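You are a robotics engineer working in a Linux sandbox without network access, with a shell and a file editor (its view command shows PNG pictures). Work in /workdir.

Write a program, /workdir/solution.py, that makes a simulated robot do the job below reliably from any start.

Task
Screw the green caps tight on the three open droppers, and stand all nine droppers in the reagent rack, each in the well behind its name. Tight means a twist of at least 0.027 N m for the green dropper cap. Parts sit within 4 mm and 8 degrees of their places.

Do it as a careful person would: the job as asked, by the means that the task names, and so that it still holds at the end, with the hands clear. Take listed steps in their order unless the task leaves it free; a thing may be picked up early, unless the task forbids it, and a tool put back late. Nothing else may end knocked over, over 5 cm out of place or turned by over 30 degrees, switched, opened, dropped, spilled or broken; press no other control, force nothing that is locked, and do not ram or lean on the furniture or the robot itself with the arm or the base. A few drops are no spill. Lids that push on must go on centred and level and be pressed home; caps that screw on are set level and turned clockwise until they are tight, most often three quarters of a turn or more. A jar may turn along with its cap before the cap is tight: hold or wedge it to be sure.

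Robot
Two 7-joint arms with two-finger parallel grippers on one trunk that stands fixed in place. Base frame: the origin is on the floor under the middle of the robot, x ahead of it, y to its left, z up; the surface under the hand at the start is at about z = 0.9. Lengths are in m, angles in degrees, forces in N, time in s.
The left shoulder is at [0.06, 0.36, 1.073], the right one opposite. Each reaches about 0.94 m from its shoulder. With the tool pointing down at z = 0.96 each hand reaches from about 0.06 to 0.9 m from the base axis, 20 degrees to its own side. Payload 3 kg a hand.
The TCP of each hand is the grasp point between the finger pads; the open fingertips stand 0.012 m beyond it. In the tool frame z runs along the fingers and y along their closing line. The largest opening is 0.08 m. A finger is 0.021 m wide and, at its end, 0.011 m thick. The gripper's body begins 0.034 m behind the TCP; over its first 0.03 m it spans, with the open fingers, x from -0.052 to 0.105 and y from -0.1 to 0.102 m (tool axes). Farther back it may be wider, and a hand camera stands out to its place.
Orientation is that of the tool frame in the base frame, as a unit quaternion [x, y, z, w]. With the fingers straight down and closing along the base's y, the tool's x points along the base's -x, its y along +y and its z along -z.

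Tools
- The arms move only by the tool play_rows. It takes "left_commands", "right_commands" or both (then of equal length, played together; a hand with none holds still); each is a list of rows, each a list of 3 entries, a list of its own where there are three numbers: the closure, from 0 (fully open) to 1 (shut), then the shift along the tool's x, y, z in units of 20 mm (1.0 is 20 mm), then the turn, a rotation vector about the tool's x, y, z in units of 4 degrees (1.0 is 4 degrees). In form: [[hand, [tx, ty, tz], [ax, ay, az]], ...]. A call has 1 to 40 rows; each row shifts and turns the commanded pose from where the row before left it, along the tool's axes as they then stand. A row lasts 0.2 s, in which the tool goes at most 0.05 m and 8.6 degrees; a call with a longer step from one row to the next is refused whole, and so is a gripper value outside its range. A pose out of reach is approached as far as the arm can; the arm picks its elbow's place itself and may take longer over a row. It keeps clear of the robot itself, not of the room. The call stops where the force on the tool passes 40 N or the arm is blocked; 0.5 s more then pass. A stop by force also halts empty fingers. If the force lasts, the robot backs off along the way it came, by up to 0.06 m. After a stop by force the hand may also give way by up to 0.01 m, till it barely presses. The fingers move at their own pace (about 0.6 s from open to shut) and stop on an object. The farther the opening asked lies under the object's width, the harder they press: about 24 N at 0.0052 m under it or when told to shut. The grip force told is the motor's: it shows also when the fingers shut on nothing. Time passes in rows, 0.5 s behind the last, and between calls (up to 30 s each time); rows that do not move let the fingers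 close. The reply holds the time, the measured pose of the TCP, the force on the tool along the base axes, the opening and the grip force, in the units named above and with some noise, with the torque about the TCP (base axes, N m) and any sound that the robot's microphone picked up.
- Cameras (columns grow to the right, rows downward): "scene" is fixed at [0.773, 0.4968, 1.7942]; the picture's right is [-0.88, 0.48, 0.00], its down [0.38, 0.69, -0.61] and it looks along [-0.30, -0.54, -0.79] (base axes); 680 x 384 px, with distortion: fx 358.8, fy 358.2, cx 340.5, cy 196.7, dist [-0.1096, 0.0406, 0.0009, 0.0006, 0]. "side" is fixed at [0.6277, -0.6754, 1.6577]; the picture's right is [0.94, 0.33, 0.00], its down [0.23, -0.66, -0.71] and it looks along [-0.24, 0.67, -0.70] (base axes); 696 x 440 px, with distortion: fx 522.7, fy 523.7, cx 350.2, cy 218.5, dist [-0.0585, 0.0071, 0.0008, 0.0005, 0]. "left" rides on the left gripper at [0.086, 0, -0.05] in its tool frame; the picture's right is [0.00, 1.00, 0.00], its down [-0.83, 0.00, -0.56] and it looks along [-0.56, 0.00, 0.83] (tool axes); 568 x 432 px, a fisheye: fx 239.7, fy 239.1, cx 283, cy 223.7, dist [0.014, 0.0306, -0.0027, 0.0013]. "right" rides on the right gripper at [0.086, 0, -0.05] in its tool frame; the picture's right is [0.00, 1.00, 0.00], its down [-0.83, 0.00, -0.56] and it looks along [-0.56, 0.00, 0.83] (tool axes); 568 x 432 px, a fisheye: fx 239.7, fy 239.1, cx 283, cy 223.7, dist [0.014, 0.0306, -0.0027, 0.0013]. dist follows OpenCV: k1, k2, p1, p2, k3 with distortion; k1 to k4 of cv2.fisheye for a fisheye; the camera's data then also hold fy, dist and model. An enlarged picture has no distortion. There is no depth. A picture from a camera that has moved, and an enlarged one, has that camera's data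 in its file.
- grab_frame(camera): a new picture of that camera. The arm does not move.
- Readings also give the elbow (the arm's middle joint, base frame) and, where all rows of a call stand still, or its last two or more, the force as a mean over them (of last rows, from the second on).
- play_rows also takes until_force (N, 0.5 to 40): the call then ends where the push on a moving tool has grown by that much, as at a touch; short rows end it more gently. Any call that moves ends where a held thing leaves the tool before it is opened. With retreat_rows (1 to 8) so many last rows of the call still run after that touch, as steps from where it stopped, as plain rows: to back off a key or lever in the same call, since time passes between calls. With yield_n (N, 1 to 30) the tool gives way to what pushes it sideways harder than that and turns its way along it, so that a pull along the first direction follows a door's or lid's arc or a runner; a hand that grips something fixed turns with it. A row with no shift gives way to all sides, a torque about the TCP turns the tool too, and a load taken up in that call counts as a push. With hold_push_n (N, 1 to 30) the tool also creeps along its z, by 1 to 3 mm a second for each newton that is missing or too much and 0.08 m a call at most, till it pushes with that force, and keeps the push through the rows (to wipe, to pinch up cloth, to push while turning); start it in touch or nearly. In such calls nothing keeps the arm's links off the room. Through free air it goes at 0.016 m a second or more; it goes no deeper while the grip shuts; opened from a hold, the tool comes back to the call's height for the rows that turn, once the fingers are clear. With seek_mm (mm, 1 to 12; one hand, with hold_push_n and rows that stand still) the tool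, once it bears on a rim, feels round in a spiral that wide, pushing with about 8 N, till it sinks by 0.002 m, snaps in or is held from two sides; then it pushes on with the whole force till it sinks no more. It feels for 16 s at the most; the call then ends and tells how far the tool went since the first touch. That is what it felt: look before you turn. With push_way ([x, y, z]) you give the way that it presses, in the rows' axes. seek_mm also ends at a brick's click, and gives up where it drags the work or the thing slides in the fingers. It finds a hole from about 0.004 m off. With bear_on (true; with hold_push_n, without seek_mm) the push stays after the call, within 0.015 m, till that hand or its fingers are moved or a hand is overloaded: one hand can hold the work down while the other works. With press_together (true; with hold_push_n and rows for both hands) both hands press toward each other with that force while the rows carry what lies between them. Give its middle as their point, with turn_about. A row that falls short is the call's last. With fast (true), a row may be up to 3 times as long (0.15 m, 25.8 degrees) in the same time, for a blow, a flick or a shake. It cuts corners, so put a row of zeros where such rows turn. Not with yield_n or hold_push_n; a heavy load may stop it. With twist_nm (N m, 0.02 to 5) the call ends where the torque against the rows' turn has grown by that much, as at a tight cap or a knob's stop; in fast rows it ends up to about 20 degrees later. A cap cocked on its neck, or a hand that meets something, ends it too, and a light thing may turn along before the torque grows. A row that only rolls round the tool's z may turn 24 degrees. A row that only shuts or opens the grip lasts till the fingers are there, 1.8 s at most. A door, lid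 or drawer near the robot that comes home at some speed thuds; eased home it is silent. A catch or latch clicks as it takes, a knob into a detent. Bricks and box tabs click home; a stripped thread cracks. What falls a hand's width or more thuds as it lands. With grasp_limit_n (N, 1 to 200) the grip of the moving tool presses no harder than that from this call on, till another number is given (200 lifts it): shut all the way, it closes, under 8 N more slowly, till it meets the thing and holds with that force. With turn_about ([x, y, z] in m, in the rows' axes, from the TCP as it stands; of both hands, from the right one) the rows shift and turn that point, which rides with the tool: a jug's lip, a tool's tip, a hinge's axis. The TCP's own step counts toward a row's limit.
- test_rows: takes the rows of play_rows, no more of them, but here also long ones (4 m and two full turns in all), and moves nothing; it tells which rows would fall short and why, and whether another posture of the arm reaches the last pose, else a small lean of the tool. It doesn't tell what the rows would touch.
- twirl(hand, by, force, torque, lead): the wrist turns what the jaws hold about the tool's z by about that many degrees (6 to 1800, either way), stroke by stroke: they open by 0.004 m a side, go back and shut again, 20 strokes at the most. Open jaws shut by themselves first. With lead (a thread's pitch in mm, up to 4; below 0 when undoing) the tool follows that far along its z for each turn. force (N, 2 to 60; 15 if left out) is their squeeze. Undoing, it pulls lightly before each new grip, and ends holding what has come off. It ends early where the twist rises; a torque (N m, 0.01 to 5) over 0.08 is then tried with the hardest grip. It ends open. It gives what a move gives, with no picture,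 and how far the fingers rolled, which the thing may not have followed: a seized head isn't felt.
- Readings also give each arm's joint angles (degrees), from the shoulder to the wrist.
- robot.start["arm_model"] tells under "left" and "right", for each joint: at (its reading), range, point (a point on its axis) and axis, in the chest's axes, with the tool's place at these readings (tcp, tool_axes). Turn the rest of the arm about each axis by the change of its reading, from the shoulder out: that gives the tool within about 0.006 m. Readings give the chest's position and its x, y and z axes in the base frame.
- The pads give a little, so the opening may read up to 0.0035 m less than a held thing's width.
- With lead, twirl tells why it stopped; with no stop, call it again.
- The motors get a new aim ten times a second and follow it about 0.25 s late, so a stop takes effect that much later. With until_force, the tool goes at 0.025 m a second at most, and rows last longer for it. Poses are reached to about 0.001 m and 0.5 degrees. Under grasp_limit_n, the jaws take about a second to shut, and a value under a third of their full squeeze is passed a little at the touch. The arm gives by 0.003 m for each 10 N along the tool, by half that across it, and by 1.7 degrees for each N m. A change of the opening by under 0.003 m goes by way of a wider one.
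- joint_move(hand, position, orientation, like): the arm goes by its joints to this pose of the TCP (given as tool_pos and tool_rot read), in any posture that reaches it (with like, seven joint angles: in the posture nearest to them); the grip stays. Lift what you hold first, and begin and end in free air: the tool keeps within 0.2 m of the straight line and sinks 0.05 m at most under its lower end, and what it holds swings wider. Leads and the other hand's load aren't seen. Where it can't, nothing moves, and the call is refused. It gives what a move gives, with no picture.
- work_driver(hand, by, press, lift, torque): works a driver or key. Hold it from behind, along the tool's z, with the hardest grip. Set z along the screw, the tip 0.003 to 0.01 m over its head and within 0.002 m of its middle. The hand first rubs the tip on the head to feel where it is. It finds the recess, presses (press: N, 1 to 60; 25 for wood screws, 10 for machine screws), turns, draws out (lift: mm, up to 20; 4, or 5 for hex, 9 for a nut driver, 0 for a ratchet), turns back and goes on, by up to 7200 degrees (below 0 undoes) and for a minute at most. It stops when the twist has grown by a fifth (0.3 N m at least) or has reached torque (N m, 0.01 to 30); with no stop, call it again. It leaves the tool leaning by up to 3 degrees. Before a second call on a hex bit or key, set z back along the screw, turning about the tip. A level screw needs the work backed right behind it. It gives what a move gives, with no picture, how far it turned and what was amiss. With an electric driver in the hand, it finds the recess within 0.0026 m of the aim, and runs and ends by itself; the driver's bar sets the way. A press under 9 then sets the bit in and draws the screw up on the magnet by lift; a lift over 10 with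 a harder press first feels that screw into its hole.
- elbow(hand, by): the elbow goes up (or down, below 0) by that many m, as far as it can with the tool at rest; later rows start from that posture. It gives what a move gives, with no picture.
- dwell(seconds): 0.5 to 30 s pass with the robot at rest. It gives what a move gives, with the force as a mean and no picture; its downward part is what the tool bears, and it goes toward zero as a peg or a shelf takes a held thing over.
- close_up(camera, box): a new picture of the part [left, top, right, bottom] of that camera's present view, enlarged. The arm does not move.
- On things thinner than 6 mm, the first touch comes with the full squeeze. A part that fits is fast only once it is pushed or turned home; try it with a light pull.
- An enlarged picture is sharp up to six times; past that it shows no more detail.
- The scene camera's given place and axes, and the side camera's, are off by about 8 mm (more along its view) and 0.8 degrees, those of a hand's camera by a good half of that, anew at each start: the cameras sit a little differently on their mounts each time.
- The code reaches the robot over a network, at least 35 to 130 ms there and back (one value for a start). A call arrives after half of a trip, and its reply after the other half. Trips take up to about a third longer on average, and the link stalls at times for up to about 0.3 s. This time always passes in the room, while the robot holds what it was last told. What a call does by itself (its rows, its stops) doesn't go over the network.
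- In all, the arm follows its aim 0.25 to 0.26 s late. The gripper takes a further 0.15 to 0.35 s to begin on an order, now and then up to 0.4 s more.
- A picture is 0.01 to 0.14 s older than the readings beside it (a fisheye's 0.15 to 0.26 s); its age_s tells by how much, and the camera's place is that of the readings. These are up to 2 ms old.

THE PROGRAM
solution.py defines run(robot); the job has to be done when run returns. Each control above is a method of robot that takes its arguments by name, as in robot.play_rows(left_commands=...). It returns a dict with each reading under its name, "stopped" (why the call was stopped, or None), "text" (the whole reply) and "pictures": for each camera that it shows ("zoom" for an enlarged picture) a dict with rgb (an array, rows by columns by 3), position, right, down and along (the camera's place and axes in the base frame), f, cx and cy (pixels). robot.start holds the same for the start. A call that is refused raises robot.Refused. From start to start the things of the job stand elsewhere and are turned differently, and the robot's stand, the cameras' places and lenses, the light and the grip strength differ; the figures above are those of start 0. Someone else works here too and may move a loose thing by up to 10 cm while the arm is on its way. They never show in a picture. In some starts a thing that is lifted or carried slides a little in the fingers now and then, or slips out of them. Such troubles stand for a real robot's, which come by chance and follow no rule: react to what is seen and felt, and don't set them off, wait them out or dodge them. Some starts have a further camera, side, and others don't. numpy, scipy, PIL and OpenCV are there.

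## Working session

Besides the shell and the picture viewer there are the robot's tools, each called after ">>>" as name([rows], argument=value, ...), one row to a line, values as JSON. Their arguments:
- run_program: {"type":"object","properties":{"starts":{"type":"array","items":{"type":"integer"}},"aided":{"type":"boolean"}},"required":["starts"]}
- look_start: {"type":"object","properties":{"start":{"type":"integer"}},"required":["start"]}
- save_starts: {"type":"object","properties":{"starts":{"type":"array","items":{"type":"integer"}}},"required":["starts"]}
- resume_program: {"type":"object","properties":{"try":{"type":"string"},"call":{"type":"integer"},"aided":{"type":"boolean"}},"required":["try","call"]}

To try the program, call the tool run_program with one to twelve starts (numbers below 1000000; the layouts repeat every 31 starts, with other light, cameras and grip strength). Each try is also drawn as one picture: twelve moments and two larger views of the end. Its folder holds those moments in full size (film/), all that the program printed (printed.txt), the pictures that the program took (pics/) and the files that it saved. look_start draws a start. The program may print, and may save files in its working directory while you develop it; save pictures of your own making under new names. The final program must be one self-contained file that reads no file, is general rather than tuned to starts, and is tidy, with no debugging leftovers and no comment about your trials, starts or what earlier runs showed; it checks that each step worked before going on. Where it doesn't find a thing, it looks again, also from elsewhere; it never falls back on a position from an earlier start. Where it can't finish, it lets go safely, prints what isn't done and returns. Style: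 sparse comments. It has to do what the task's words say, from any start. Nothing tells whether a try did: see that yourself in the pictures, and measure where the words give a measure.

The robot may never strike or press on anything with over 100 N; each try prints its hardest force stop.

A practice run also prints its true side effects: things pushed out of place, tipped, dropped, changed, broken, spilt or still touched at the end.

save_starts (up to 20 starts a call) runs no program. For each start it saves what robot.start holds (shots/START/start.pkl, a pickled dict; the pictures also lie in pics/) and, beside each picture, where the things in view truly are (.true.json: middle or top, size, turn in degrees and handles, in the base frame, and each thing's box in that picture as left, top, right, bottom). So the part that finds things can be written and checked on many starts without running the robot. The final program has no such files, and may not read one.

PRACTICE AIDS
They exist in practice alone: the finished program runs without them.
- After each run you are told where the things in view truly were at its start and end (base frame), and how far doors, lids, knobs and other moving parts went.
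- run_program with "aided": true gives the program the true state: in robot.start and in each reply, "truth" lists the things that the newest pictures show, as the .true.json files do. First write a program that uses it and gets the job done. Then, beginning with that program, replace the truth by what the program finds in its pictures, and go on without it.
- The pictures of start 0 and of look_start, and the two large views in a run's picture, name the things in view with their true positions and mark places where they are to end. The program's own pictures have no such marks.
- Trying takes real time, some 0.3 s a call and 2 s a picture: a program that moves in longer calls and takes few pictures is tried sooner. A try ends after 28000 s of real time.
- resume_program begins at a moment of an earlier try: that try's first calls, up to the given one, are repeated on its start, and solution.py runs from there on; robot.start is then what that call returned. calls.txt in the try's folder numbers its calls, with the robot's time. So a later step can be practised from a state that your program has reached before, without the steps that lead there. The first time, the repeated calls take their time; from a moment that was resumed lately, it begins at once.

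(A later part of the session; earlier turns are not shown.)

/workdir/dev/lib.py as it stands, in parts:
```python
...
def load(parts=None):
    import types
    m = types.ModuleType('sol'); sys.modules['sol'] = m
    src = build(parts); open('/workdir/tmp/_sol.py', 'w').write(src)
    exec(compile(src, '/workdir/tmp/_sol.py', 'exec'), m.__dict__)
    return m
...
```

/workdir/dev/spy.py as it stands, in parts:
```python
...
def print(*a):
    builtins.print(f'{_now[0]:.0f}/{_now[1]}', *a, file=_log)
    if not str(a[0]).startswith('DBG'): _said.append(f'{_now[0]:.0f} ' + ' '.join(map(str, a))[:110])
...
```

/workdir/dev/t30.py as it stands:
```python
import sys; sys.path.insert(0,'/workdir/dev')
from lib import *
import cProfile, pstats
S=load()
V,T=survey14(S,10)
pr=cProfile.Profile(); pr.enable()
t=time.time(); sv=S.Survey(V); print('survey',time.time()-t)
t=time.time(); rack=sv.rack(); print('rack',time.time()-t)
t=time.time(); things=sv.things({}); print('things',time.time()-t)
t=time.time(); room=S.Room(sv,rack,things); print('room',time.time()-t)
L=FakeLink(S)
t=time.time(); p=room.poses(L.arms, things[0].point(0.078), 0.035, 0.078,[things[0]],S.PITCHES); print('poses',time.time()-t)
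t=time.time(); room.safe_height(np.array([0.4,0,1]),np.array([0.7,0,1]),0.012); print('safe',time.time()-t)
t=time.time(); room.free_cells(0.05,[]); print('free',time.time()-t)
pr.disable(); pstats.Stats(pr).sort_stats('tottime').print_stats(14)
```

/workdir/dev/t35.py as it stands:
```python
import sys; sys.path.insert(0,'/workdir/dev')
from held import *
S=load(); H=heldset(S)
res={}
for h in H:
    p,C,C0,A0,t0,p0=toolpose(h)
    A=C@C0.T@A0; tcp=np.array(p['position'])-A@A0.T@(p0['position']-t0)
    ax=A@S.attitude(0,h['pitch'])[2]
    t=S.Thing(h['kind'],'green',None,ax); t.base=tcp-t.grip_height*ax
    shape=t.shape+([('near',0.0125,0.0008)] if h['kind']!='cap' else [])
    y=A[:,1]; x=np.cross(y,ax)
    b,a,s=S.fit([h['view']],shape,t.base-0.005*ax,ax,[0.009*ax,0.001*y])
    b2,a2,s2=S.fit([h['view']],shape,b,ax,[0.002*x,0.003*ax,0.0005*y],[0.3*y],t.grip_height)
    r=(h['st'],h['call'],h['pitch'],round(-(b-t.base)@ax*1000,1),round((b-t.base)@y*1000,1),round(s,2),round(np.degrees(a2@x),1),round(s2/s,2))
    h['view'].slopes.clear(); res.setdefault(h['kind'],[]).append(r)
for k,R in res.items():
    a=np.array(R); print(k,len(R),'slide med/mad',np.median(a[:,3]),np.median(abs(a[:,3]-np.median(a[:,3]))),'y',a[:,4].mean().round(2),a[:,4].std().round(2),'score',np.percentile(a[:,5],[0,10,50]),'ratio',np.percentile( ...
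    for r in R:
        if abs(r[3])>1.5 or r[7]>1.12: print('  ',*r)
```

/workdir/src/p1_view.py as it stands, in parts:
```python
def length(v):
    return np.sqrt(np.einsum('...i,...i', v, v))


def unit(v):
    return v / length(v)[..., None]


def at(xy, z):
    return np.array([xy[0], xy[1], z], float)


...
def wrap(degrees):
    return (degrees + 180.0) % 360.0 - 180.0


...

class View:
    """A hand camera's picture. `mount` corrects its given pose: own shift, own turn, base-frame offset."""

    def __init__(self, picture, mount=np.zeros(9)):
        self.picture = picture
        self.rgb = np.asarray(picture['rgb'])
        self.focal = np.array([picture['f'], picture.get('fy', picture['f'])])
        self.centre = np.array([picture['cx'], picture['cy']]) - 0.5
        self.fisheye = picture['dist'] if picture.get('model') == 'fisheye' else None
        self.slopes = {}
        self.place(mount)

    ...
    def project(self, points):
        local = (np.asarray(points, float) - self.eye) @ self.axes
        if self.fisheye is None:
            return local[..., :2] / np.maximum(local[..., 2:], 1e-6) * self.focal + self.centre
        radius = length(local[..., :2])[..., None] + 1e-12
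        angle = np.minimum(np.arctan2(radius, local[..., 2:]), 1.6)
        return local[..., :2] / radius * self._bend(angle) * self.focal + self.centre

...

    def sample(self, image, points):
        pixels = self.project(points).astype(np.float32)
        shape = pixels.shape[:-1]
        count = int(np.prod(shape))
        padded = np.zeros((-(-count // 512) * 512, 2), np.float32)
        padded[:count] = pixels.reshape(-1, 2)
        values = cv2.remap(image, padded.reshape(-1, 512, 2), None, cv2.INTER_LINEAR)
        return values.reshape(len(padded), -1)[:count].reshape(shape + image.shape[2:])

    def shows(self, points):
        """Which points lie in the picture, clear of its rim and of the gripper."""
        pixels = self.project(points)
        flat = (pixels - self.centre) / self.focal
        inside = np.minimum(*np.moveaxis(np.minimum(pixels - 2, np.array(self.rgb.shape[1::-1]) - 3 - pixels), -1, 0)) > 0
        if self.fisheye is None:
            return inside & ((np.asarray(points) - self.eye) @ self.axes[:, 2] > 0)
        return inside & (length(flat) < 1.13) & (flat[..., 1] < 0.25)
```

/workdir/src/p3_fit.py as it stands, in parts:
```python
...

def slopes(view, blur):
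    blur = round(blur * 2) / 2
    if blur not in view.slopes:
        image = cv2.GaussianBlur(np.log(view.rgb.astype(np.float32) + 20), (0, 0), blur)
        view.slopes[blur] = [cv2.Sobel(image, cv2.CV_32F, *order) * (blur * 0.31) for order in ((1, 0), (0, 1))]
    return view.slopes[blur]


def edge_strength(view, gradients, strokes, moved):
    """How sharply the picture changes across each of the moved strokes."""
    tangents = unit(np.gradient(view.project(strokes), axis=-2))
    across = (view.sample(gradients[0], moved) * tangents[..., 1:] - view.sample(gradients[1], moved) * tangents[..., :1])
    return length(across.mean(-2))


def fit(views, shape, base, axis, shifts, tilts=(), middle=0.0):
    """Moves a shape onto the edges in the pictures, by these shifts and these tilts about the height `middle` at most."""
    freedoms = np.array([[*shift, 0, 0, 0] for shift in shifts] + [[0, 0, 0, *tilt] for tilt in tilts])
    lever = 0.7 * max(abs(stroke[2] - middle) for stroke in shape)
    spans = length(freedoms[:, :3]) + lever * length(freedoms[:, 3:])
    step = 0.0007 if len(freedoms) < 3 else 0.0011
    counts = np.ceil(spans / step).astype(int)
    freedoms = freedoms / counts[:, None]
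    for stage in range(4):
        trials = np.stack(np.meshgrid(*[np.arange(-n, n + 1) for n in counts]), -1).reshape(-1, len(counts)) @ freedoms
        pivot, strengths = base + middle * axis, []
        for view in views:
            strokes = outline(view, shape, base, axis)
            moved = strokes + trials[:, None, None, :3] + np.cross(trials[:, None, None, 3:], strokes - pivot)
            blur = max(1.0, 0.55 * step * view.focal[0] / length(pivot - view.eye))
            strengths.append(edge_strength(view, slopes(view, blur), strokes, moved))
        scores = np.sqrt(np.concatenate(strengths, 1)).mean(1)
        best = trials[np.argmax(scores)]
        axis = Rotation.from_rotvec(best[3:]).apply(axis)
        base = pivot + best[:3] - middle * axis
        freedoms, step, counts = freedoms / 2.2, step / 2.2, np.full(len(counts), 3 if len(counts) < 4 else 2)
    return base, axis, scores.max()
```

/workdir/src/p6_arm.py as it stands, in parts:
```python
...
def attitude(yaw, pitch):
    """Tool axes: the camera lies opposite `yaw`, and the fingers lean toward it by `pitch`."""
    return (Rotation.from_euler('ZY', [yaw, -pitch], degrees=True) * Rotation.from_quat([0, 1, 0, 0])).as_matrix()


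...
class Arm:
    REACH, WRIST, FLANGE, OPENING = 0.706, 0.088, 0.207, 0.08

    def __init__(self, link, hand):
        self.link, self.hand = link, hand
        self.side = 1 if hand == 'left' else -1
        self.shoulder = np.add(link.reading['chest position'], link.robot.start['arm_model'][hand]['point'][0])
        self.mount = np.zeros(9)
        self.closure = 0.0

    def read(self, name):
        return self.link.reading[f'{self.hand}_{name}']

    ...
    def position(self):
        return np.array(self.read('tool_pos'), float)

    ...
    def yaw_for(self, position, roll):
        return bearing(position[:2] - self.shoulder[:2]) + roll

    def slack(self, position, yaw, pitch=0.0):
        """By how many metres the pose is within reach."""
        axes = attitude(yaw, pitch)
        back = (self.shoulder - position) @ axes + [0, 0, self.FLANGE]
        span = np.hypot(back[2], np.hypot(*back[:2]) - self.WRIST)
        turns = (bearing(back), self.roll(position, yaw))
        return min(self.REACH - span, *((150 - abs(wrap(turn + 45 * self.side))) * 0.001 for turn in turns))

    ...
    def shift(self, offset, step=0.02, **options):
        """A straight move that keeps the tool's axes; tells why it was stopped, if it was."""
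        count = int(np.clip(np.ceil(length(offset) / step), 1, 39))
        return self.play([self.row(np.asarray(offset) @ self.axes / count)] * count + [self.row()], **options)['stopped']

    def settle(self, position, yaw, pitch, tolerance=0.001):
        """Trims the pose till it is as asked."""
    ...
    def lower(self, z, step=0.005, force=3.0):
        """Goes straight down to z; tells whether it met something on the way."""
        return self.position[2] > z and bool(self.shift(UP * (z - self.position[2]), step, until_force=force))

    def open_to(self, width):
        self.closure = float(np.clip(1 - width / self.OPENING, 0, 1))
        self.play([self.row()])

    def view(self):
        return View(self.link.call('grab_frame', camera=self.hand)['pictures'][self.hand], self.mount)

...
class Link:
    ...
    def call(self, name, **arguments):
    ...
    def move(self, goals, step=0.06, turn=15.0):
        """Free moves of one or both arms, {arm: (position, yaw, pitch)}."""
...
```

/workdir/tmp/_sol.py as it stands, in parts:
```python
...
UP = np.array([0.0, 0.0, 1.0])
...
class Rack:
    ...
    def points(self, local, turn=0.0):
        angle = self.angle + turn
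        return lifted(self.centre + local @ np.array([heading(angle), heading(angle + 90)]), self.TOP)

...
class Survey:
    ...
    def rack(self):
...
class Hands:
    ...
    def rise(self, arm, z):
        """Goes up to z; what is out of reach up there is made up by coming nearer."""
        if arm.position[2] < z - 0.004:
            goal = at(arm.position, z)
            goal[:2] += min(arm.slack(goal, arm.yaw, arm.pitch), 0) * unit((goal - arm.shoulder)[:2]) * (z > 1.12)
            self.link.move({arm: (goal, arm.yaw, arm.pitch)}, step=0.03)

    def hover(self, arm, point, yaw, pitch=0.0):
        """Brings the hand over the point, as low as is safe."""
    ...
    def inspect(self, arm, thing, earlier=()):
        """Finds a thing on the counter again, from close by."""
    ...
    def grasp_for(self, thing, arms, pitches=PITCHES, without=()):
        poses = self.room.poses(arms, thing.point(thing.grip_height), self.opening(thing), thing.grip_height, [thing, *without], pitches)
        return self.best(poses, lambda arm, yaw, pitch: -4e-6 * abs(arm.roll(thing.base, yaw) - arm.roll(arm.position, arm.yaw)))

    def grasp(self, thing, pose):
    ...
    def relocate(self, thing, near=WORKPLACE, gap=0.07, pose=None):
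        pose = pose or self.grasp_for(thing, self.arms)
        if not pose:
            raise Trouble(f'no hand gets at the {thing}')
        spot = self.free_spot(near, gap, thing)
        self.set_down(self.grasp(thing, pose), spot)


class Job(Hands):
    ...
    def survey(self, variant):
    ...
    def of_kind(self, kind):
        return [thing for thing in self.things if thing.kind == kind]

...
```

```bash
cd /workdir; python3 - <<'EOF'
p='src/p1_view.py'; s=open(p).read()
s=s.replace("        self.slopes = {}\n","")
old=s[s.index("    def sample(self, image, points):"):s.index("    def shows(self")]
s=s.replace(old,'''    def sample(self, image, points):
        return pick(image, self.project(points))

''')
s=s.replace('''class View:''','''def pick(image, pixels):
    count = pixels.size // 2
    padded = np.zeros((-(-count // 512) * 512, 2), np.float32)
    padded[:count] = pixels.reshape(-1, 2)
    values = cv2.remap(image, padded.reshape(-1, 512, 2), None, cv2.INTER_LINEAR)
    return values.reshape(len(padded), -1)[:count].reshape(pixels.shape[:-1] + image.shape[2:])


class View:''')
open(p,'w').write(s)
p='src/p3_fit.py'; s=open(p).read()
old=s[s.index("def slopes(view"):s.index("def fit(")]
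s=s.replace(old,'''def edge_strength(view, blur, strokes, moved):
    """How sharply the picture changes across each of the moved strokes."""
    pixels, size = view.project(moved), np.array(view.rgb.shape[1::-1])
    low = np.clip([pixels[..., k].min() - 3 * blur - 2 for k in (0, 1)], 0, size - 4).astype(int)
    high = np.clip([pixels[..., k].max() + 3 * blur + 3 for k in (0, 1)], low + 4, size).astype(int)
    image = cv2.GaussianBlur(np.log(view.rgb[low[1]:high[1], low[0]:high[0]] + np.float32(20)), (0, 0), blur)
    right, down = (pick(cv2.Sobel(image, cv2.CV_32F, *order), pixels - low) for order in ((1, 0), (0, 1)))
    tangents = unit(np.gradient(view.project(strokes), axis=-2)).astype(np.float32)
    across = np.einsum('tspc,sp->tsc', right, tangents[..., 1]) - np.einsum('tspc,sp->tsc', down, tangents[..., 0])
    return length(across) * 0.31 * blur / strokes.shape[1]


''')
s=s.replace("edge_strength(view, slopes(view, blur), strokes, moved)","edge_strength(view, blur, strokes, moved)")
open(p,'w').write(s)
p='src/p6_arm.py'; s=open(p).read()
s=s.replace("return min(self.REACH - span, *(","return min(self.REACH - span, span - self.FOLD, *(")
s=s.replace("REACH, WRIST, FLANGE, OPENING = 0.706, 0.088, 0.207, 0.08","REACH, FOLD, WRIST, FLANGE, OPENING = 0.706, 0.22, 0.088, 0.207, 0.08")
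open(p,'w').write(s)
EOF
sed -i "s/h\['view'\].slopes.clear(); //" dev/t35.py
python3 dev/t30.py | head -7
cat > dev/e11.py <<'EOF'
import json, pickle, glob
def which(robot):
    for f in glob.glob('/workdir/shots/*/start.pkl'):
        if np.allclose(pickle.load(open(f, 'rb'))['left_tool_pos'], robot.start['left_tool_pos'], atol=0.0006): return int(f.split('/')[3])
def _probe(robot):
    job = Job(robot); st = which(robot); print('start', st)
    job.survey(0)
    if st == 3:
        thing = [t for t in job.things if t.colour == 'red'][0]
        job.relocate(thing, np.array([0.40, 0.22]), 0.07, job.grasp_for(thing, job.arms[:1]))
        arm = job.arms[0]; job.inspect(arm, thing); arm.open_to(0.033)
        for x, y in [(0, .07), (0, .1), (0, .115), (-.035, .1), (-.035, .07), (-.035, .04), (-.045, .07), (-.045, .04), (-.055, .04), (-.04, 0), (-.058, 0), (-.068, 0), (-.045, -.05), (-.035, -.09),
                     (.035, .09), (.04, .06), (.05, .06), (.05, .035), (.04, 0), (.06, 0), (.08, 0), (.1, 0), (.118, 0), (.09, .03), (.09, .045), (.09, -.03), (.05, -.05)]:
            yaw = -90 if y >= 0 else 90
            yaw = -60
            p = thing.base - attitude(yaw, 0) @ [x, y, 0]
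            job.rise(arm, 1.01); job.link.move({arm: (at(p, 1.01), yaw, 0)}); arm.settle(at(p, 1.01), yaw, 0)
            arm.shift(UP * -0.04); hit = arm.lower(0.917, 0.003, 2.0)
            print('DBG under', x, y, hit, round(0.9845 - arm.position[2], 4))
        job.rise(arm, 1.05); job.inspect(arm, thing)
        return
    rng = np.random.default_rng(st)
    caps = [t for t in job.of_kind('cap')]; opens = job.of_kind('open'); closed = job.of_kind('capped')
    rng.shuffle(closed)
    for k, thing in enumerate([opens[0], caps[0], closed[0], caps[1], closed[1], opens[1], closed[2]]):
        try:
            pose = job.grasp_for(thing, job.arms)
            if not pose: continue
            arm = job.grasp(thing, pose)
            if k in (2, 6): xy = job.rack.points(np.array([rng.uniform(-0.02, 0.05), rng.uniform(-0.1, 0.1)]))[:2]; drop = rng.uniform(0.045, 0.1)
            elif k in (0, 1): xy = np.array([rng.uniform(0.42, 0.5), rng.uniform(0.05, 0.35)]); drop = rng.uniform(0.03, 0.1)
            else: xy = thing.base[:2] + [-0.03, 0]; drop = 0.1
            job.hover(arm, at(xy, 0.9 + drop + thing.grip_height), arm.yaw + wrap(arm.yaw_for(xy, 0) - arm.yaw_for(arm.position, 0)), rng.uniform(-8, 8) + (25 * rng.choice([-1, 1]) if k in (0, 1, 3, 5) else 0))
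            print('DBG drop', thing, arm.position.round(3), round(arm.pitch))
            arm.open_to(0.05); job.held = None; job.link.call('dwell', seconds=1.5); job.rise(arm, 1.12)
        except Trouble as e:
            print('Trouble', e); job.held = None; job.active.open_to(0.05)
    job.survey(1)
    json.dump(job.link.reading.get('truth'), open('end.json', 'w'))
    for xy in ((0.42, 0.2), (0.62, 0.1), (0.42, -0.25)):
        arm = job.arms[0 if xy[1] > 0 else 1]; job.hover(arm, at(xy, 1.1), 0); arm.view()
def run(robot):
    try: _probe(robot)
    except Trouble as e: print('Trouble', e)
EOF
python3 dev/mk.py all dev/e11.py dev/spy.py
```

```text
survey 5.710290908813477
rack 1.3792757987976074
things 3.6805245876312256
room 1.8145160675048828
poses 0.7916021347045898
safe 0.11955046653747559
free 0.1410965919494629
```

>>> run_program(starts=[3,4,6,7,8,11], aided=true)

```text
start 3: the program ran to its end; ended at 350 s after 190 calls; force stops 0; side effects: none; picture: runs/017_start3/film.png
truly, at the start (base frame, m): thiosulfate dropper middle [0.64, 0.26, 0.941], turned -102.0 degrees; alkalinity dye dropper middle [0.667, 0.185, 0.941], turned -103.0 degrees; acid titrant dropper middle [0.64, 0.1, 0.941], turned -85.0 degrees; dpd buffer dropper middle [0.553, -0.215, 0.94], turned -94.0 degrees; dpd dye dropper middle [0.613, -0.074, 0.94], turned -74.0 degrees; phenol red dropper middle [0.64, 0.016, 0.94], turned -51.0 degrees; calcium buffer dropper middle [0.676, -0.09, 0.94], turned -106.0 degrees; calcium dye dropper middle [0.694, -0.156, 0.94], turned -76.0 degrees; edta titrant dropper middle [0.756, -0.208, 0.94], turned -82.0 degrees; green dropper cap middle [0.772, 0.228, 0.913], turned 77.0 degrees; green dropper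 cap middle [0.758, 0.148, 0.913], turned -94.0 degrees; green dropper cap middle [0.765, 0.003, 0.913], turned -64.0 degrees; yellow dropper cap middle [0.553, -0.215, 0.971], turned -94.0 degrees; photometer lid middle [0.751, -0.36, 0.991], turned to 0.0 degrees (shut 0.0, open 88.0); blue dropper cap middle [0.694, -0.156, 0.971], turned -76.0 degrees; blue dropper cap middle [0.756, -0.208, 0.971], turned -82.0 degrees
truly, at the end (base frame, m): thiosulfate dropper middle [0.64, 0.26, 0.941], turned -102.0 degrees; alkalinity dye dropper middle [0.667, 0.185, 0.941], turned -103.0 degrees; acid titrant dropper middle [0.64, 0.1, 0.941], turned -85.0 degrees; dpd buffer dropper middle [0.553, -0.215, 0.94], turned -94.0 degrees; dpd dye dropper middle [0.613, -0.074, 0.94], turned -74.0 degrees; phenol red dropper middle [0.399, 0.219, 0.94], turned -43.0 degrees; calcium buffer dropper middle [0.676, -0.09, 0.94], turned -106.0 degrees; calcium dye dropper middle [0.694, -0.156, 0.94], turned -76.0 degrees; edta titrant dropper middle [0.756, -0.208, 0.94], turned -82.0 degrees; green dropper cap middle [0.772, 0.228, 0.913], turned 77.0 degrees; green dropper cap middle [0.758, 0.148, 0.913], turned -94.0 degrees; green dropper cap middle [0.765, 0.003, 0.913], turned -64.0 degrees; red dropper cap middle [0.399, 0.219, 0.971], turned -43.0 degrees; paper towel middle [0.595, 0.18, 0.9]; chlorine comparator middle [0.528, -0.046, 0.947], turned -96.0 degrees; pH comparator middle [0.572, 0.444, 0.947], turned -82.0 degrees
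truly, parts that move: photometer lid turns from 0 (shut) to 88 (open) degrees: 0 at the start, 0 to 0 on the way, 0 at the end; zero button slides from 0 (shut) to 3 (open) mm: -0 at the start, -0 to -0 on the way, -0 at the end; power button slides from 0 (shut) to 3 (open) mm: -0 at the start, -0 to -0 on the way, -0 at the end
0 start 3 | real 529 cpu 44

start 4: the program ran to its end; ended at 312 s after 179 calls; force stops 0; side effects: none; picture: runs/017_start4/film.png
truly, at the start (base frame, m): thiosulfate dropper middle [0.64, 0.26, 0.941], turned -102.0 degrees; alkalinity dye dropper middle [0.652, 0.18, 0.941], turned -70.0 degrees; acid titrant dropper middle [0.737, 0.023, 0.94], turned -114.0 degrees; dpd buffer dropper middle [0.523, -0.149, 0.94], turned -47.0 degrees; dpd dye dropper middle [0.591, -0.155, 0.94], turned -92.0 degrees; phenol red dropper middle [0.603, -0.042, 0.94], turned -173.0 degrees; calcium buffer dropper middle [0.664, -0.049, 0.94], turned -95.0 degrees; calcium dye dropper middle [0.762, -0.072, 0.94], turned -75.0 degrees; edta titrant dropper middle [0.69, -0.251, 0.94], turned 96.0 degrees; green dropper cap middle [0.789, 0.178, 0.913], turned -73.0 degrees; green dropper cap middle [0.727, 0.128, 0.913], turned -100.0 degrees; green dropper cap middle [0.82, 0.027, 0.913], turned -64.0 degrees; blue dropper cap middle [0.69, -0.251, 0.971], turned 96.0 degrees; yellow dropper cap middle [0.591, -0.155, 0.971], turned -92.0 degrees; yellow dropper cap middle [0.523, -0.149, 0.971], turned -47.0 degrees; photometer vial middle [0.54, -0.27, 0.936], turned -90.0 degrees
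truly, at the end (base frame, m): thiosulfate dropper middle [0.64, 0.26, 0.941], turned -102.0 degrees; alkalinity dye dropper middle [0.469, 0.124, 0.913], turned 26.0 degrees; acid titrant dropper middle [0.676, 0.096, 0.913], turned -147.0 degrees; dpd buffer dropper middle [0.34, -0.195, 0.943], turned -66.0 degrees; dpd dye dropper middle [0.415, -0.227, 0.97], turned -107.0 degrees; phenol red dropper middle [0.603, -0.042, 0.94], turned -173.0 degrees; calcium buffer dropper middle [0.664, -0.049, 0.94], turned -95.0 degrees; calcium dye dropper middle [0.762, -0.072, 0.94], turned -75.0 degrees; edta titrant dropper middle [0.609, -0.317, 0.913], turned 141.0 degrees; green dropper cap middle [0.503, 0.236, 0.914], turned -5.0 degrees; green dropper cap middle [0.7, 0.123, 0.911], turned -180.0 degrees; green dropper cap middle [0.82, 0.027, 0.913], turned -64.0 degrees; yellow dropper cap middle [0.415, -0.227, 1.001], turned -107.0 degrees; reagent rack middle [0.368, -0.26, 0.915], turned -90.0 degrees; yellow dropper cap middle [0.312, -0.207, 0.943], turned -66.0 degrees; photometer vial middle [0.54, -0.27, 0.936], turned -90.0 degrees
truly, parts that move: zero button slides from 0 (shut) to 3 (open) mm: -0 at the start, -0 to -0 on the way, -0 at the end; photometer lid turns from 0 (shut) to 88 (open) degrees: 0 at the start, 0 to 0 on the way, 0 at the end; power button slides from 0 (shut) to 3 (open) mm: -0 at the start, -0 to -0 on the way, -0 at the end; read button slides from 0 (shut) to 3 (open) mm: -0 at the start, -0 to -0 on the way, -0 at the end
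0 start 4 | real 622 cpu 66

start 6: the program ran to its end; ended at 320 s after 177 calls; force stops 0; side effects: none; picture: runs/017_start6/film.png
truly, at the start (base frame, m): thiosulfate dropper middle [0.64, 0.26, 0.941], turned -102.0 degrees; alkalinity dye dropper middle [0.636, 0.198, 0.941], turned 35.0 degrees; acid titrant dropper middle [0.653, 0.117, 0.941], turned 10.0 degrees; dpd buffer dropper middle [0.622, -0.049, 0.94], turned 131.0 degrees; dpd dye dropper middle [0.683, -0.17, 0.94], turned -73.0 degrees; phenol red dropper middle [0.641, 0.008, 0.94], turned -91.0 degrees; calcium buffer dropper middle [0.624, -0.14, 0.94], turned -120.0 degrees; calcium dye dropper middle [0.737, -0.223, 0.94], turned -116.0 degrees; edta titrant dropper middle [0.711, -0.067, 0.94], turned -59.0 degrees; green dropper cap middle [0.82, 0.143, 0.913], turned -62.0 degrees; green dropper cap middle [0.759, 0.215, 0.913], turned -59.0 degrees; green dropper cap middle [0.816, 0.035, 0.913], turned -103.0 degrees; blue dropper cap middle [0.624, -0.14, 0.971], turned -120.0 degrees; spa sample bottle cap middle [0.75, 0.46, 1.023], turned -84.0 degrees; pH comparator middle [0.572, 0.444, 0.947], turned -82.0 degrees; photometer vial middle [0.54, -0.27, 0.936], turned -90.0 degrees
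truly, at the end (base frame, m): thiosulfate dropper middle [0.64, 0.26, 0.941], turned -102.0 degrees; alkalinity dye dropper middle [0.462, 0.255, 0.913], turned 41.0 degrees; acid titrant dropper middle [0.6, 0.122, 0.913], turned 49.0 degrees; dpd buffer dropper middle [0.622, -0.049, 0.94], turned 131.0 degrees; dpd dye dropper middle [0.361, -0.259, 0.97], turned -72.0 degrees; phenol red dropper middle [0.641, 0.008, 0.94], turned -91.0 degrees; calcium buffer dropper middle [0.48, -0.226, 0.913], turned -90.0 degrees; calcium dye dropper middle [0.706, -0.223, 0.94], turned -116.0 degrees; edta titrant dropper middle [0.711, -0.067, 0.94], turned -59.0 degrees; green dropper cap middle [0.82, 0.143, 0.913], turned -62.0 degrees; green dropper cap middle [0.25, 0.035, 0.911], turned -80.0 degrees; green dropper cap middle [0.982, 0.042, 0.911], turned -84.0 degrees; yellow dropper cap middle [0.361, -0.259, 1.001], turned -72.0 degrees; reagent rack middle [0.368, -0.26, 0.915], turned -90.0 degrees; photometer vial middle [0.54, -0.27, 0.936], turned -90.0 degrees; blue dropper cap middle [0.511, -0.226, 0.913], turned -90.0 degrees
truly, parts that move: zero button slides from 0 (shut) to 3 (open) mm: -0 at the start, -0 to -0 on the way, -0 at the end; power button slides from 0 (shut) to 3 (open) mm: -0 at the start, -0 to -0 on the way, -0 at the end; photometer lid turns from 0 (shut) to 88 (open) degrees: 0 at the start, 0 to 0 on the way, 0 at the end; read button slides from 0 (shut) to 3 (open) mm: -0 at the start, -0 to -0 on the way, -0 at the end
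0 start 6
171 Trouble a move was stopped: stopped in row 2 (left hand): the held thing left the tool; the commanded pose is  | real 602 cpu 69

start 7: the program ran to its end; ended at 304 s after 171 calls; force stops 0; side effects: none; picture: runs/017_start7/film.png
truly, at the start (base frame, m): thiosulfate dropper middle [0.64, 0.26, 0.941], turned -102.0 degrees; alkalinity dye dropper middle [0.647, 0.176, 0.941], turned -90.0 degrees; acid titrant dropper middle [0.649, 0.086, 0.941], turned 34.0 degrees; dpd buffer dropper middle [0.628, -0.015, 0.94], turned -92.0 degrees; dpd dye dropper middle [0.591, -0.227, 0.94], turned 98.0 degrees; phenol red dropper middle [0.586, -0.13, 0.94], turned -39.0 degrees; calcium buffer dropper middle [0.683, -0.017, 0.94], turned -92.0 degrees; calcium dye dropper middle [0.655, -0.119, 0.94], turned -63.0 degrees; edta titrant dropper middle [0.678, -0.232, 0.94], turned 40.0 degrees; green dropper cap middle [0.813, 0.189, 0.913], turned -94.0 degrees; green dropper cap middle [0.737, 0.037, 0.913], turned -84.0 degrees; green dropper cap middle [0.763, 0.108, 0.913], turned -77.0 degrees; blue dropper cap middle [0.678, -0.232, 0.971], turned 40.0 degrees; yellow dropper cap middle [0.591, -0.227, 0.971], turned 98.0 degrees; photometer lid middle [0.751, -0.36, 0.991], turned to 0.0 degrees (shut 0.0, open 88.0); zero button middle [0.68, -0.402, 0.966], slid to -0.0 (shut 0.0, open 0.003)
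truly, at the end (base frame, m): thiosulfate dropper middle [0.586, 0.238, 0.941], turned -93.0 degrees; alkalinity dye dropper middle [0.471, 0.056, 0.913], turned -159.0 degrees; acid titrant dropper middle [0.649, 0.086, 0.941], turned 34.0 degrees; dpd buffer dropper middle [0.223, -0.326, 0.913], turned -90.0 degrees; dpd dye dropper middle [0.591, -0.227, 0.94], turned 98.0 degrees; phenol red dropper middle [0.366, -0.274, 0.97], turned -60.0 degrees; calcium buffer dropper middle [0.745, -0.014, 0.913], turned 108.0 degrees; calcium dye dropper middle [0.655, -0.119, 0.94], turned -63.0 degrees; edta titrant dropper middle [0.678, -0.232, 0.94], turned 40.0 degrees; green dropper cap middle [0.483, 0.301, 0.911], turned -97.0 degrees; green dropper cap middle [0.733, 0.048, 0.913], turned -83.0 degrees; green dropper cap middle [0.789, 0.149, 0.911], turned -54.0 degrees; red dropper cap middle [0.366, -0.274, 1.001], turned -60.0 degrees; reagent rack middle [0.368, -0.26, 0.915], turned -90.0 degrees; photometer vial middle [0.54, -0.27, 0.936], turned -90.0 degrees; yellow dropper cap middle [0.591, -0.227, 0.971], turned 98.0 degrees
truly, parts that move: photometer lid turns from 0 (shut) to 88 (open) degrees: 0 at the start, 0 to 0 on the way, 0 at the end; zero button slides from 0 (shut) to 3 (open) mm: -0 at the start, -0 to -0 on the way, -0 at the end; power button slides from 0 (shut) to 3 (open) mm: -0 at the start, -0 to -0 on the way, -0 at the end; read button slides from 0 (shut) to 3 (open) mm: -0 at the start, -0 to -0 on the way, -0 at the end
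0 start 7 | real 588 cpu 67

start 8: the program ran to its end; ended at 320 s after 182 calls; force stops 0; side effects: none; picture: runs/017_start8/film.png
truly, at the start (base frame, m): thiosulfate dropper middle [0.64, 0.16, 0.941], turned -102.0 degrees; alkalinity dye dropper middle [0.654, 0.074, 0.941], turned 40.0 degrees; acid titrant dropper middle [0.648, 0.018, 0.941], turned 79.0 degrees; dpd buffer dropper middle [0.609, -0.127, 0.94], turned -114.0 degrees; dpd dye dropper middle [0.56, -0.283, 0.94], turned -106.0 degrees; phenol red dropper middle [0.569, -0.218, 0.94], turned -151.0 degrees; calcium buffer dropper middle [0.674, -0.116, 0.94], turned -122.0 degrees; calcium dye dropper middle [0.655, -0.235, 0.94], turned -104.0 degrees; edta titrant dropper middle [0.688, -0.332, 0.94], turned -126.0 degrees; green dropper cap middle [0.742, 0.198, 0.913], turned 147.0 degrees; green dropper cap middle [0.752, -0.062, 0.913], turned -101.0 degrees; green dropper cap middle [0.785, -0.11, 0.913], turned -123.0 degrees; yellow dropper cap middle [0.56, -0.283, 0.971], turned -106.0 degrees; red dropper cap middle [0.569, -0.218, 0.971], turned -151.0 degrees; blue dropper cap middle [0.655, -0.235, 0.971], turned -104.0 degrees; blue dropper cap middle [0.688, -0.332, 0.971], turned -126.0 degrees
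truly, at the end (base frame, m): thiosulfate dropper middle [0.636, 0.156, 0.914], turned -123.0 degrees; alkalinity dye dropper middle [0.552, 0.102, 0.913], turned -40.0 degrees; acid titrant dropper middle [0.648, 0.018, 0.941], turned 80.0 degrees; dpd buffer dropper middle [0.311, -0.409, 0.943], turned -87.0 degrees; dpd dye dropper middle [0.56, -0.283, 0.94], turned -106.0 degrees; phenol red dropper middle [0.35, -0.444, 0.942], turned 92.0 degrees; calcium buffer dropper middle [0.674, -0.116, 0.94], turned -122.0 degrees; calcium dye dropper middle [0.627, -0.235, 0.94], turned -103.0 degrees; edta titrant dropper middle [0.688, -0.332, 0.94], turned -126.0 degrees; green dropper cap middle [0.721, 0.218, 0.911], turned 52.0 degrees; green dropper cap middle [0.752, -0.062, 0.913], turned -101.0 degrees; green dropper cap middle [0.502, 0.08, 0.914], turned -105.0 degrees; yellow dropper cap middle [0.56, -0.283, 0.971], turned -106.0 degrees; chlorine comparator middle [0.528, -0.146, 0.947], turned -96.0 degrees; reagent rack middle [0.368, -0.36, 0.915], turned -90.0 degrees; photometer vial middle [0.54, -0.37, 0.936], turned -90.0 degrees
truly, parts that move: photometer lid turns from 0 (shut) to 88 (open) degrees: 0 at the start, 0 to 0 on the way, 0 at the end; zero button slides from 0 (shut) to 3 (open) mm: -0 at the start, -0 to -0 on the way, -0 at the end
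0 start 8 | real 653 cpu 69

start 11: the program ran to its end; ended at 311 s after 177 calls; force stops 0; side effects: dropper dpd buffer cap was dropped, not set down; picture: runs/017_start11/film.png
truly, at the start (base frame, m): thiosulfate dropper middle [0.64, 0.26, 0.941], turned -102.0 degrees; alkalinity dye dropper middle [0.652, 0.18, 0.941], turned -70.0 degrees; acid titrant dropper middle [0.657, 0.116, 0.941], turned 28.0 degrees; dpd buffer dropper middle [0.615, -0.107, 0.94], turned -63.0 degrees; dpd dye dropper middle [0.598, -0.255, 0.94], turned -104.0 degrees; phenol red dropper middle [0.653, -0.014, 0.94], turned -94.0 degrees; calcium buffer dropper middle [0.763, -0.018, 0.94], turned -66.0 degrees; calcium dye dropper middle [0.763, -0.069, 0.94], turned -101.0 degrees; edta titrant dropper middle [0.753, -0.158, 0.94], turned -109.0 degrees; green dropper cap middle [0.72, 0.291, 0.913], turned 13.0 degrees; green dropper cap middle [0.76, 0.168, 0.913], turned -108.0 degrees; green dropper cap middle [0.792, 0.038, 0.913], turned -68.0 degrees; yellow dropper cap middle [0.598, -0.255, 0.971], turned -104.0 degrees; photometer vial middle [0.54, -0.27, 0.936], turned -90.0 degrees; yellow dropper cap middle [0.615, -0.107, 0.971], turned -63.0 degrees; photometer vial middle [0.53, -0.34, 0.936], turned -90.0 degrees
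truly, at the end (base frame, m): thiosulfate dropper middle [0.64, 0.26, 0.941], turned -101.0 degrees; alkalinity dye dropper middle [0.45, 0.315, 0.913], turned -130.0 degrees; acid titrant dropper middle [0.65, 0.116, 0.913], turned 91.0 degrees; dpd buffer dropper middle [0.504, -0.093, 0.913], turned -90.0 degrees; dpd dye dropper middle [0.598, -0.255, 0.94], turned -104.0 degrees; phenol red dropper middle [0.653, -0.014, 0.94], turned -94.0 degrees; calcium buffer dropper middle [0.375, -0.313, 0.97], turned -104.0 degrees; calcium dye dropper middle [0.336, -0.338, 0.943], turned 164.0 degrees; edta titrant dropper middle [0.753, -0.158, 0.94], turned -109.0 degrees; green dropper cap middle [0.489, 0.231, 0.911], turned -31.0 degrees; green dropper cap middle [0.82, 0.188, 0.911], turned -107.0 degrees; green dropper cap middle [0.792, 0.038, 0.913], turned -68.0 degrees; blue dropper cap middle [0.375, -0.313, 1.001], turned -104.0 degrees; reagent rack middle [0.368, -0.26, 0.915], turned -90.0 degrees; photometer vial middle [0.54, -0.27, 0.936], turned -90.0 degrees; yellow dropper cap middle [0.598, -0.255, 0.971], turned -104.0 degrees
truly, parts that move: zero button slides from 0 (shut) to 3 (open) mm: -0 at the start, -0 to -0 on the way, -0 at the end; photometer lid turns from 0 (shut) to 88 (open) degrees: 0 at the start, 0 to 0 on the way, 0 at the end; power button slides from 0 (shut) to 3 (open) mm: -0 at the start, -0 to -0 on the way, -0 at the end; read button slides from 0 (shut) to 3 (open) mm: -0 at the start, -0 to -0 on the way, -0 at the end
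0 start 11 | real 630 cpu 65
```

```bash
cd /workdir; ls; ls src dev runs | head -120; wc -l src/*; grep under runs/017_start3/log.txt
```

```text
dev
pics
runs
shots
solution.py
src
start0
tmp
dev:
base.py
cache.py
cache2.py
e1.py
e10.py
e11.py
e2.py
e3.py
e4.py
e5.py
e6.py
e7.py
held.py
lg.sh
lib.py
mk.py
mont.py
spy.py
t1.py
t10.py
t11.py
t12.py
t13.py
t14.py
t15.py
t16.py
t2.py
t20.py
t21.py
t22.py
t23.py
t24.py
t25.py
t26.py
t3.py
t30.py
t31.py
t32.py
t33.py
t34.py
t35.py
t4.py
t4a.py
t5.py
t6.py
t7.py
t8.py
t9.py
tr.py

runs:
003_start0
004_start0
005_start0
006_start0
007_start0
008_start0
009_start0
010_start0
011_start1
011_start12
011_start15
011_start3
012_start0
012_start18
012_start22
012_start27
012_start5
012_start9
013_start0
013_start27
013_start5
014_start10
014_start11
014_start13
014_start14
014_start16
014_start17
014_start2
014_start4
014_start6
014_start7
014_start8
015_start0
015_start10
016_start1
016_start13
016_start16
016_start2
016_start22
016_start3
016_start4
016_start5
016_start6
016_start9
017_start11
017_start3
017_start4
017_start6
017_start7
017_start8

src:
p0_head.py
p1_view.py
p2_calib.py
p3_fit.py
p4_things.py
p5_survey.py
p6_arm.py
p7_room.py
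p8_job.py
   10 src/p0_head.py
  100 src/p1_view.py
   73 src/p2_calib.py
   58 src/p3_fit.py
  173 src/p4_things.py
  187 src/p5_survey.py
  168 src/p6_arm.py
   71 src/p7_room.py
  465 src/p8_job.py
 1305 total
113/65 DBG under 0 0.07 True 0.0303
120/69 DBG under 0 0.1 True 0.0339
129/73 DBG under 0 0.115 False 0.0679
138/79 DBG under -0.035 0.1 True 0.0336
147/85 DBG under -0.035 0.07 True 0.0336
155/90 DBG under -0.035 0.04 True 0.0337
164/95 DBG under -0.045 0.07 True 0.046
173/100 DBG under -0.045 0.04 True 0.0451
182/104 DBG under -0.055 0.04 False 0.0674
190/108 DBG under -0.04 0 True 0.0338
198/113 DBG under -0.058 0 True 0.0448
207/117 DBG under -0.068 0 False 0.0667
216/122 DBG under -0.045 -0.05 True 0.035
225/128 DBG under -0.035 -0.09 True 0.0332
234/133 DBG under 0.035 0.09 True 0.0338
241/137 DBG under 0.04 0.06 True 0.0333
248/141 DBG under 0.05 0.06 True 0.049
259/146 DBG under 0.05 0.035 False 0.0665
268/150 DBG under 0.04 0 True 0.058
278/155 DBG under 0.06 0 False 0.0673
288/160 DBG under 0.08 0 True 0.052
297/165 DBG under 0.1 0 True 0.0491
306/169 DBG under 0.118 0 False 0.0689
316/174 DBG under 0.09 0.03 False 0.07
327/179 DBG under 0.09 0.045 False 0.0683
337/183 DBG under 0.09 -0.03 False 0.0669
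347/188 DBG under 0.05 -0.05 False 0.0677
```

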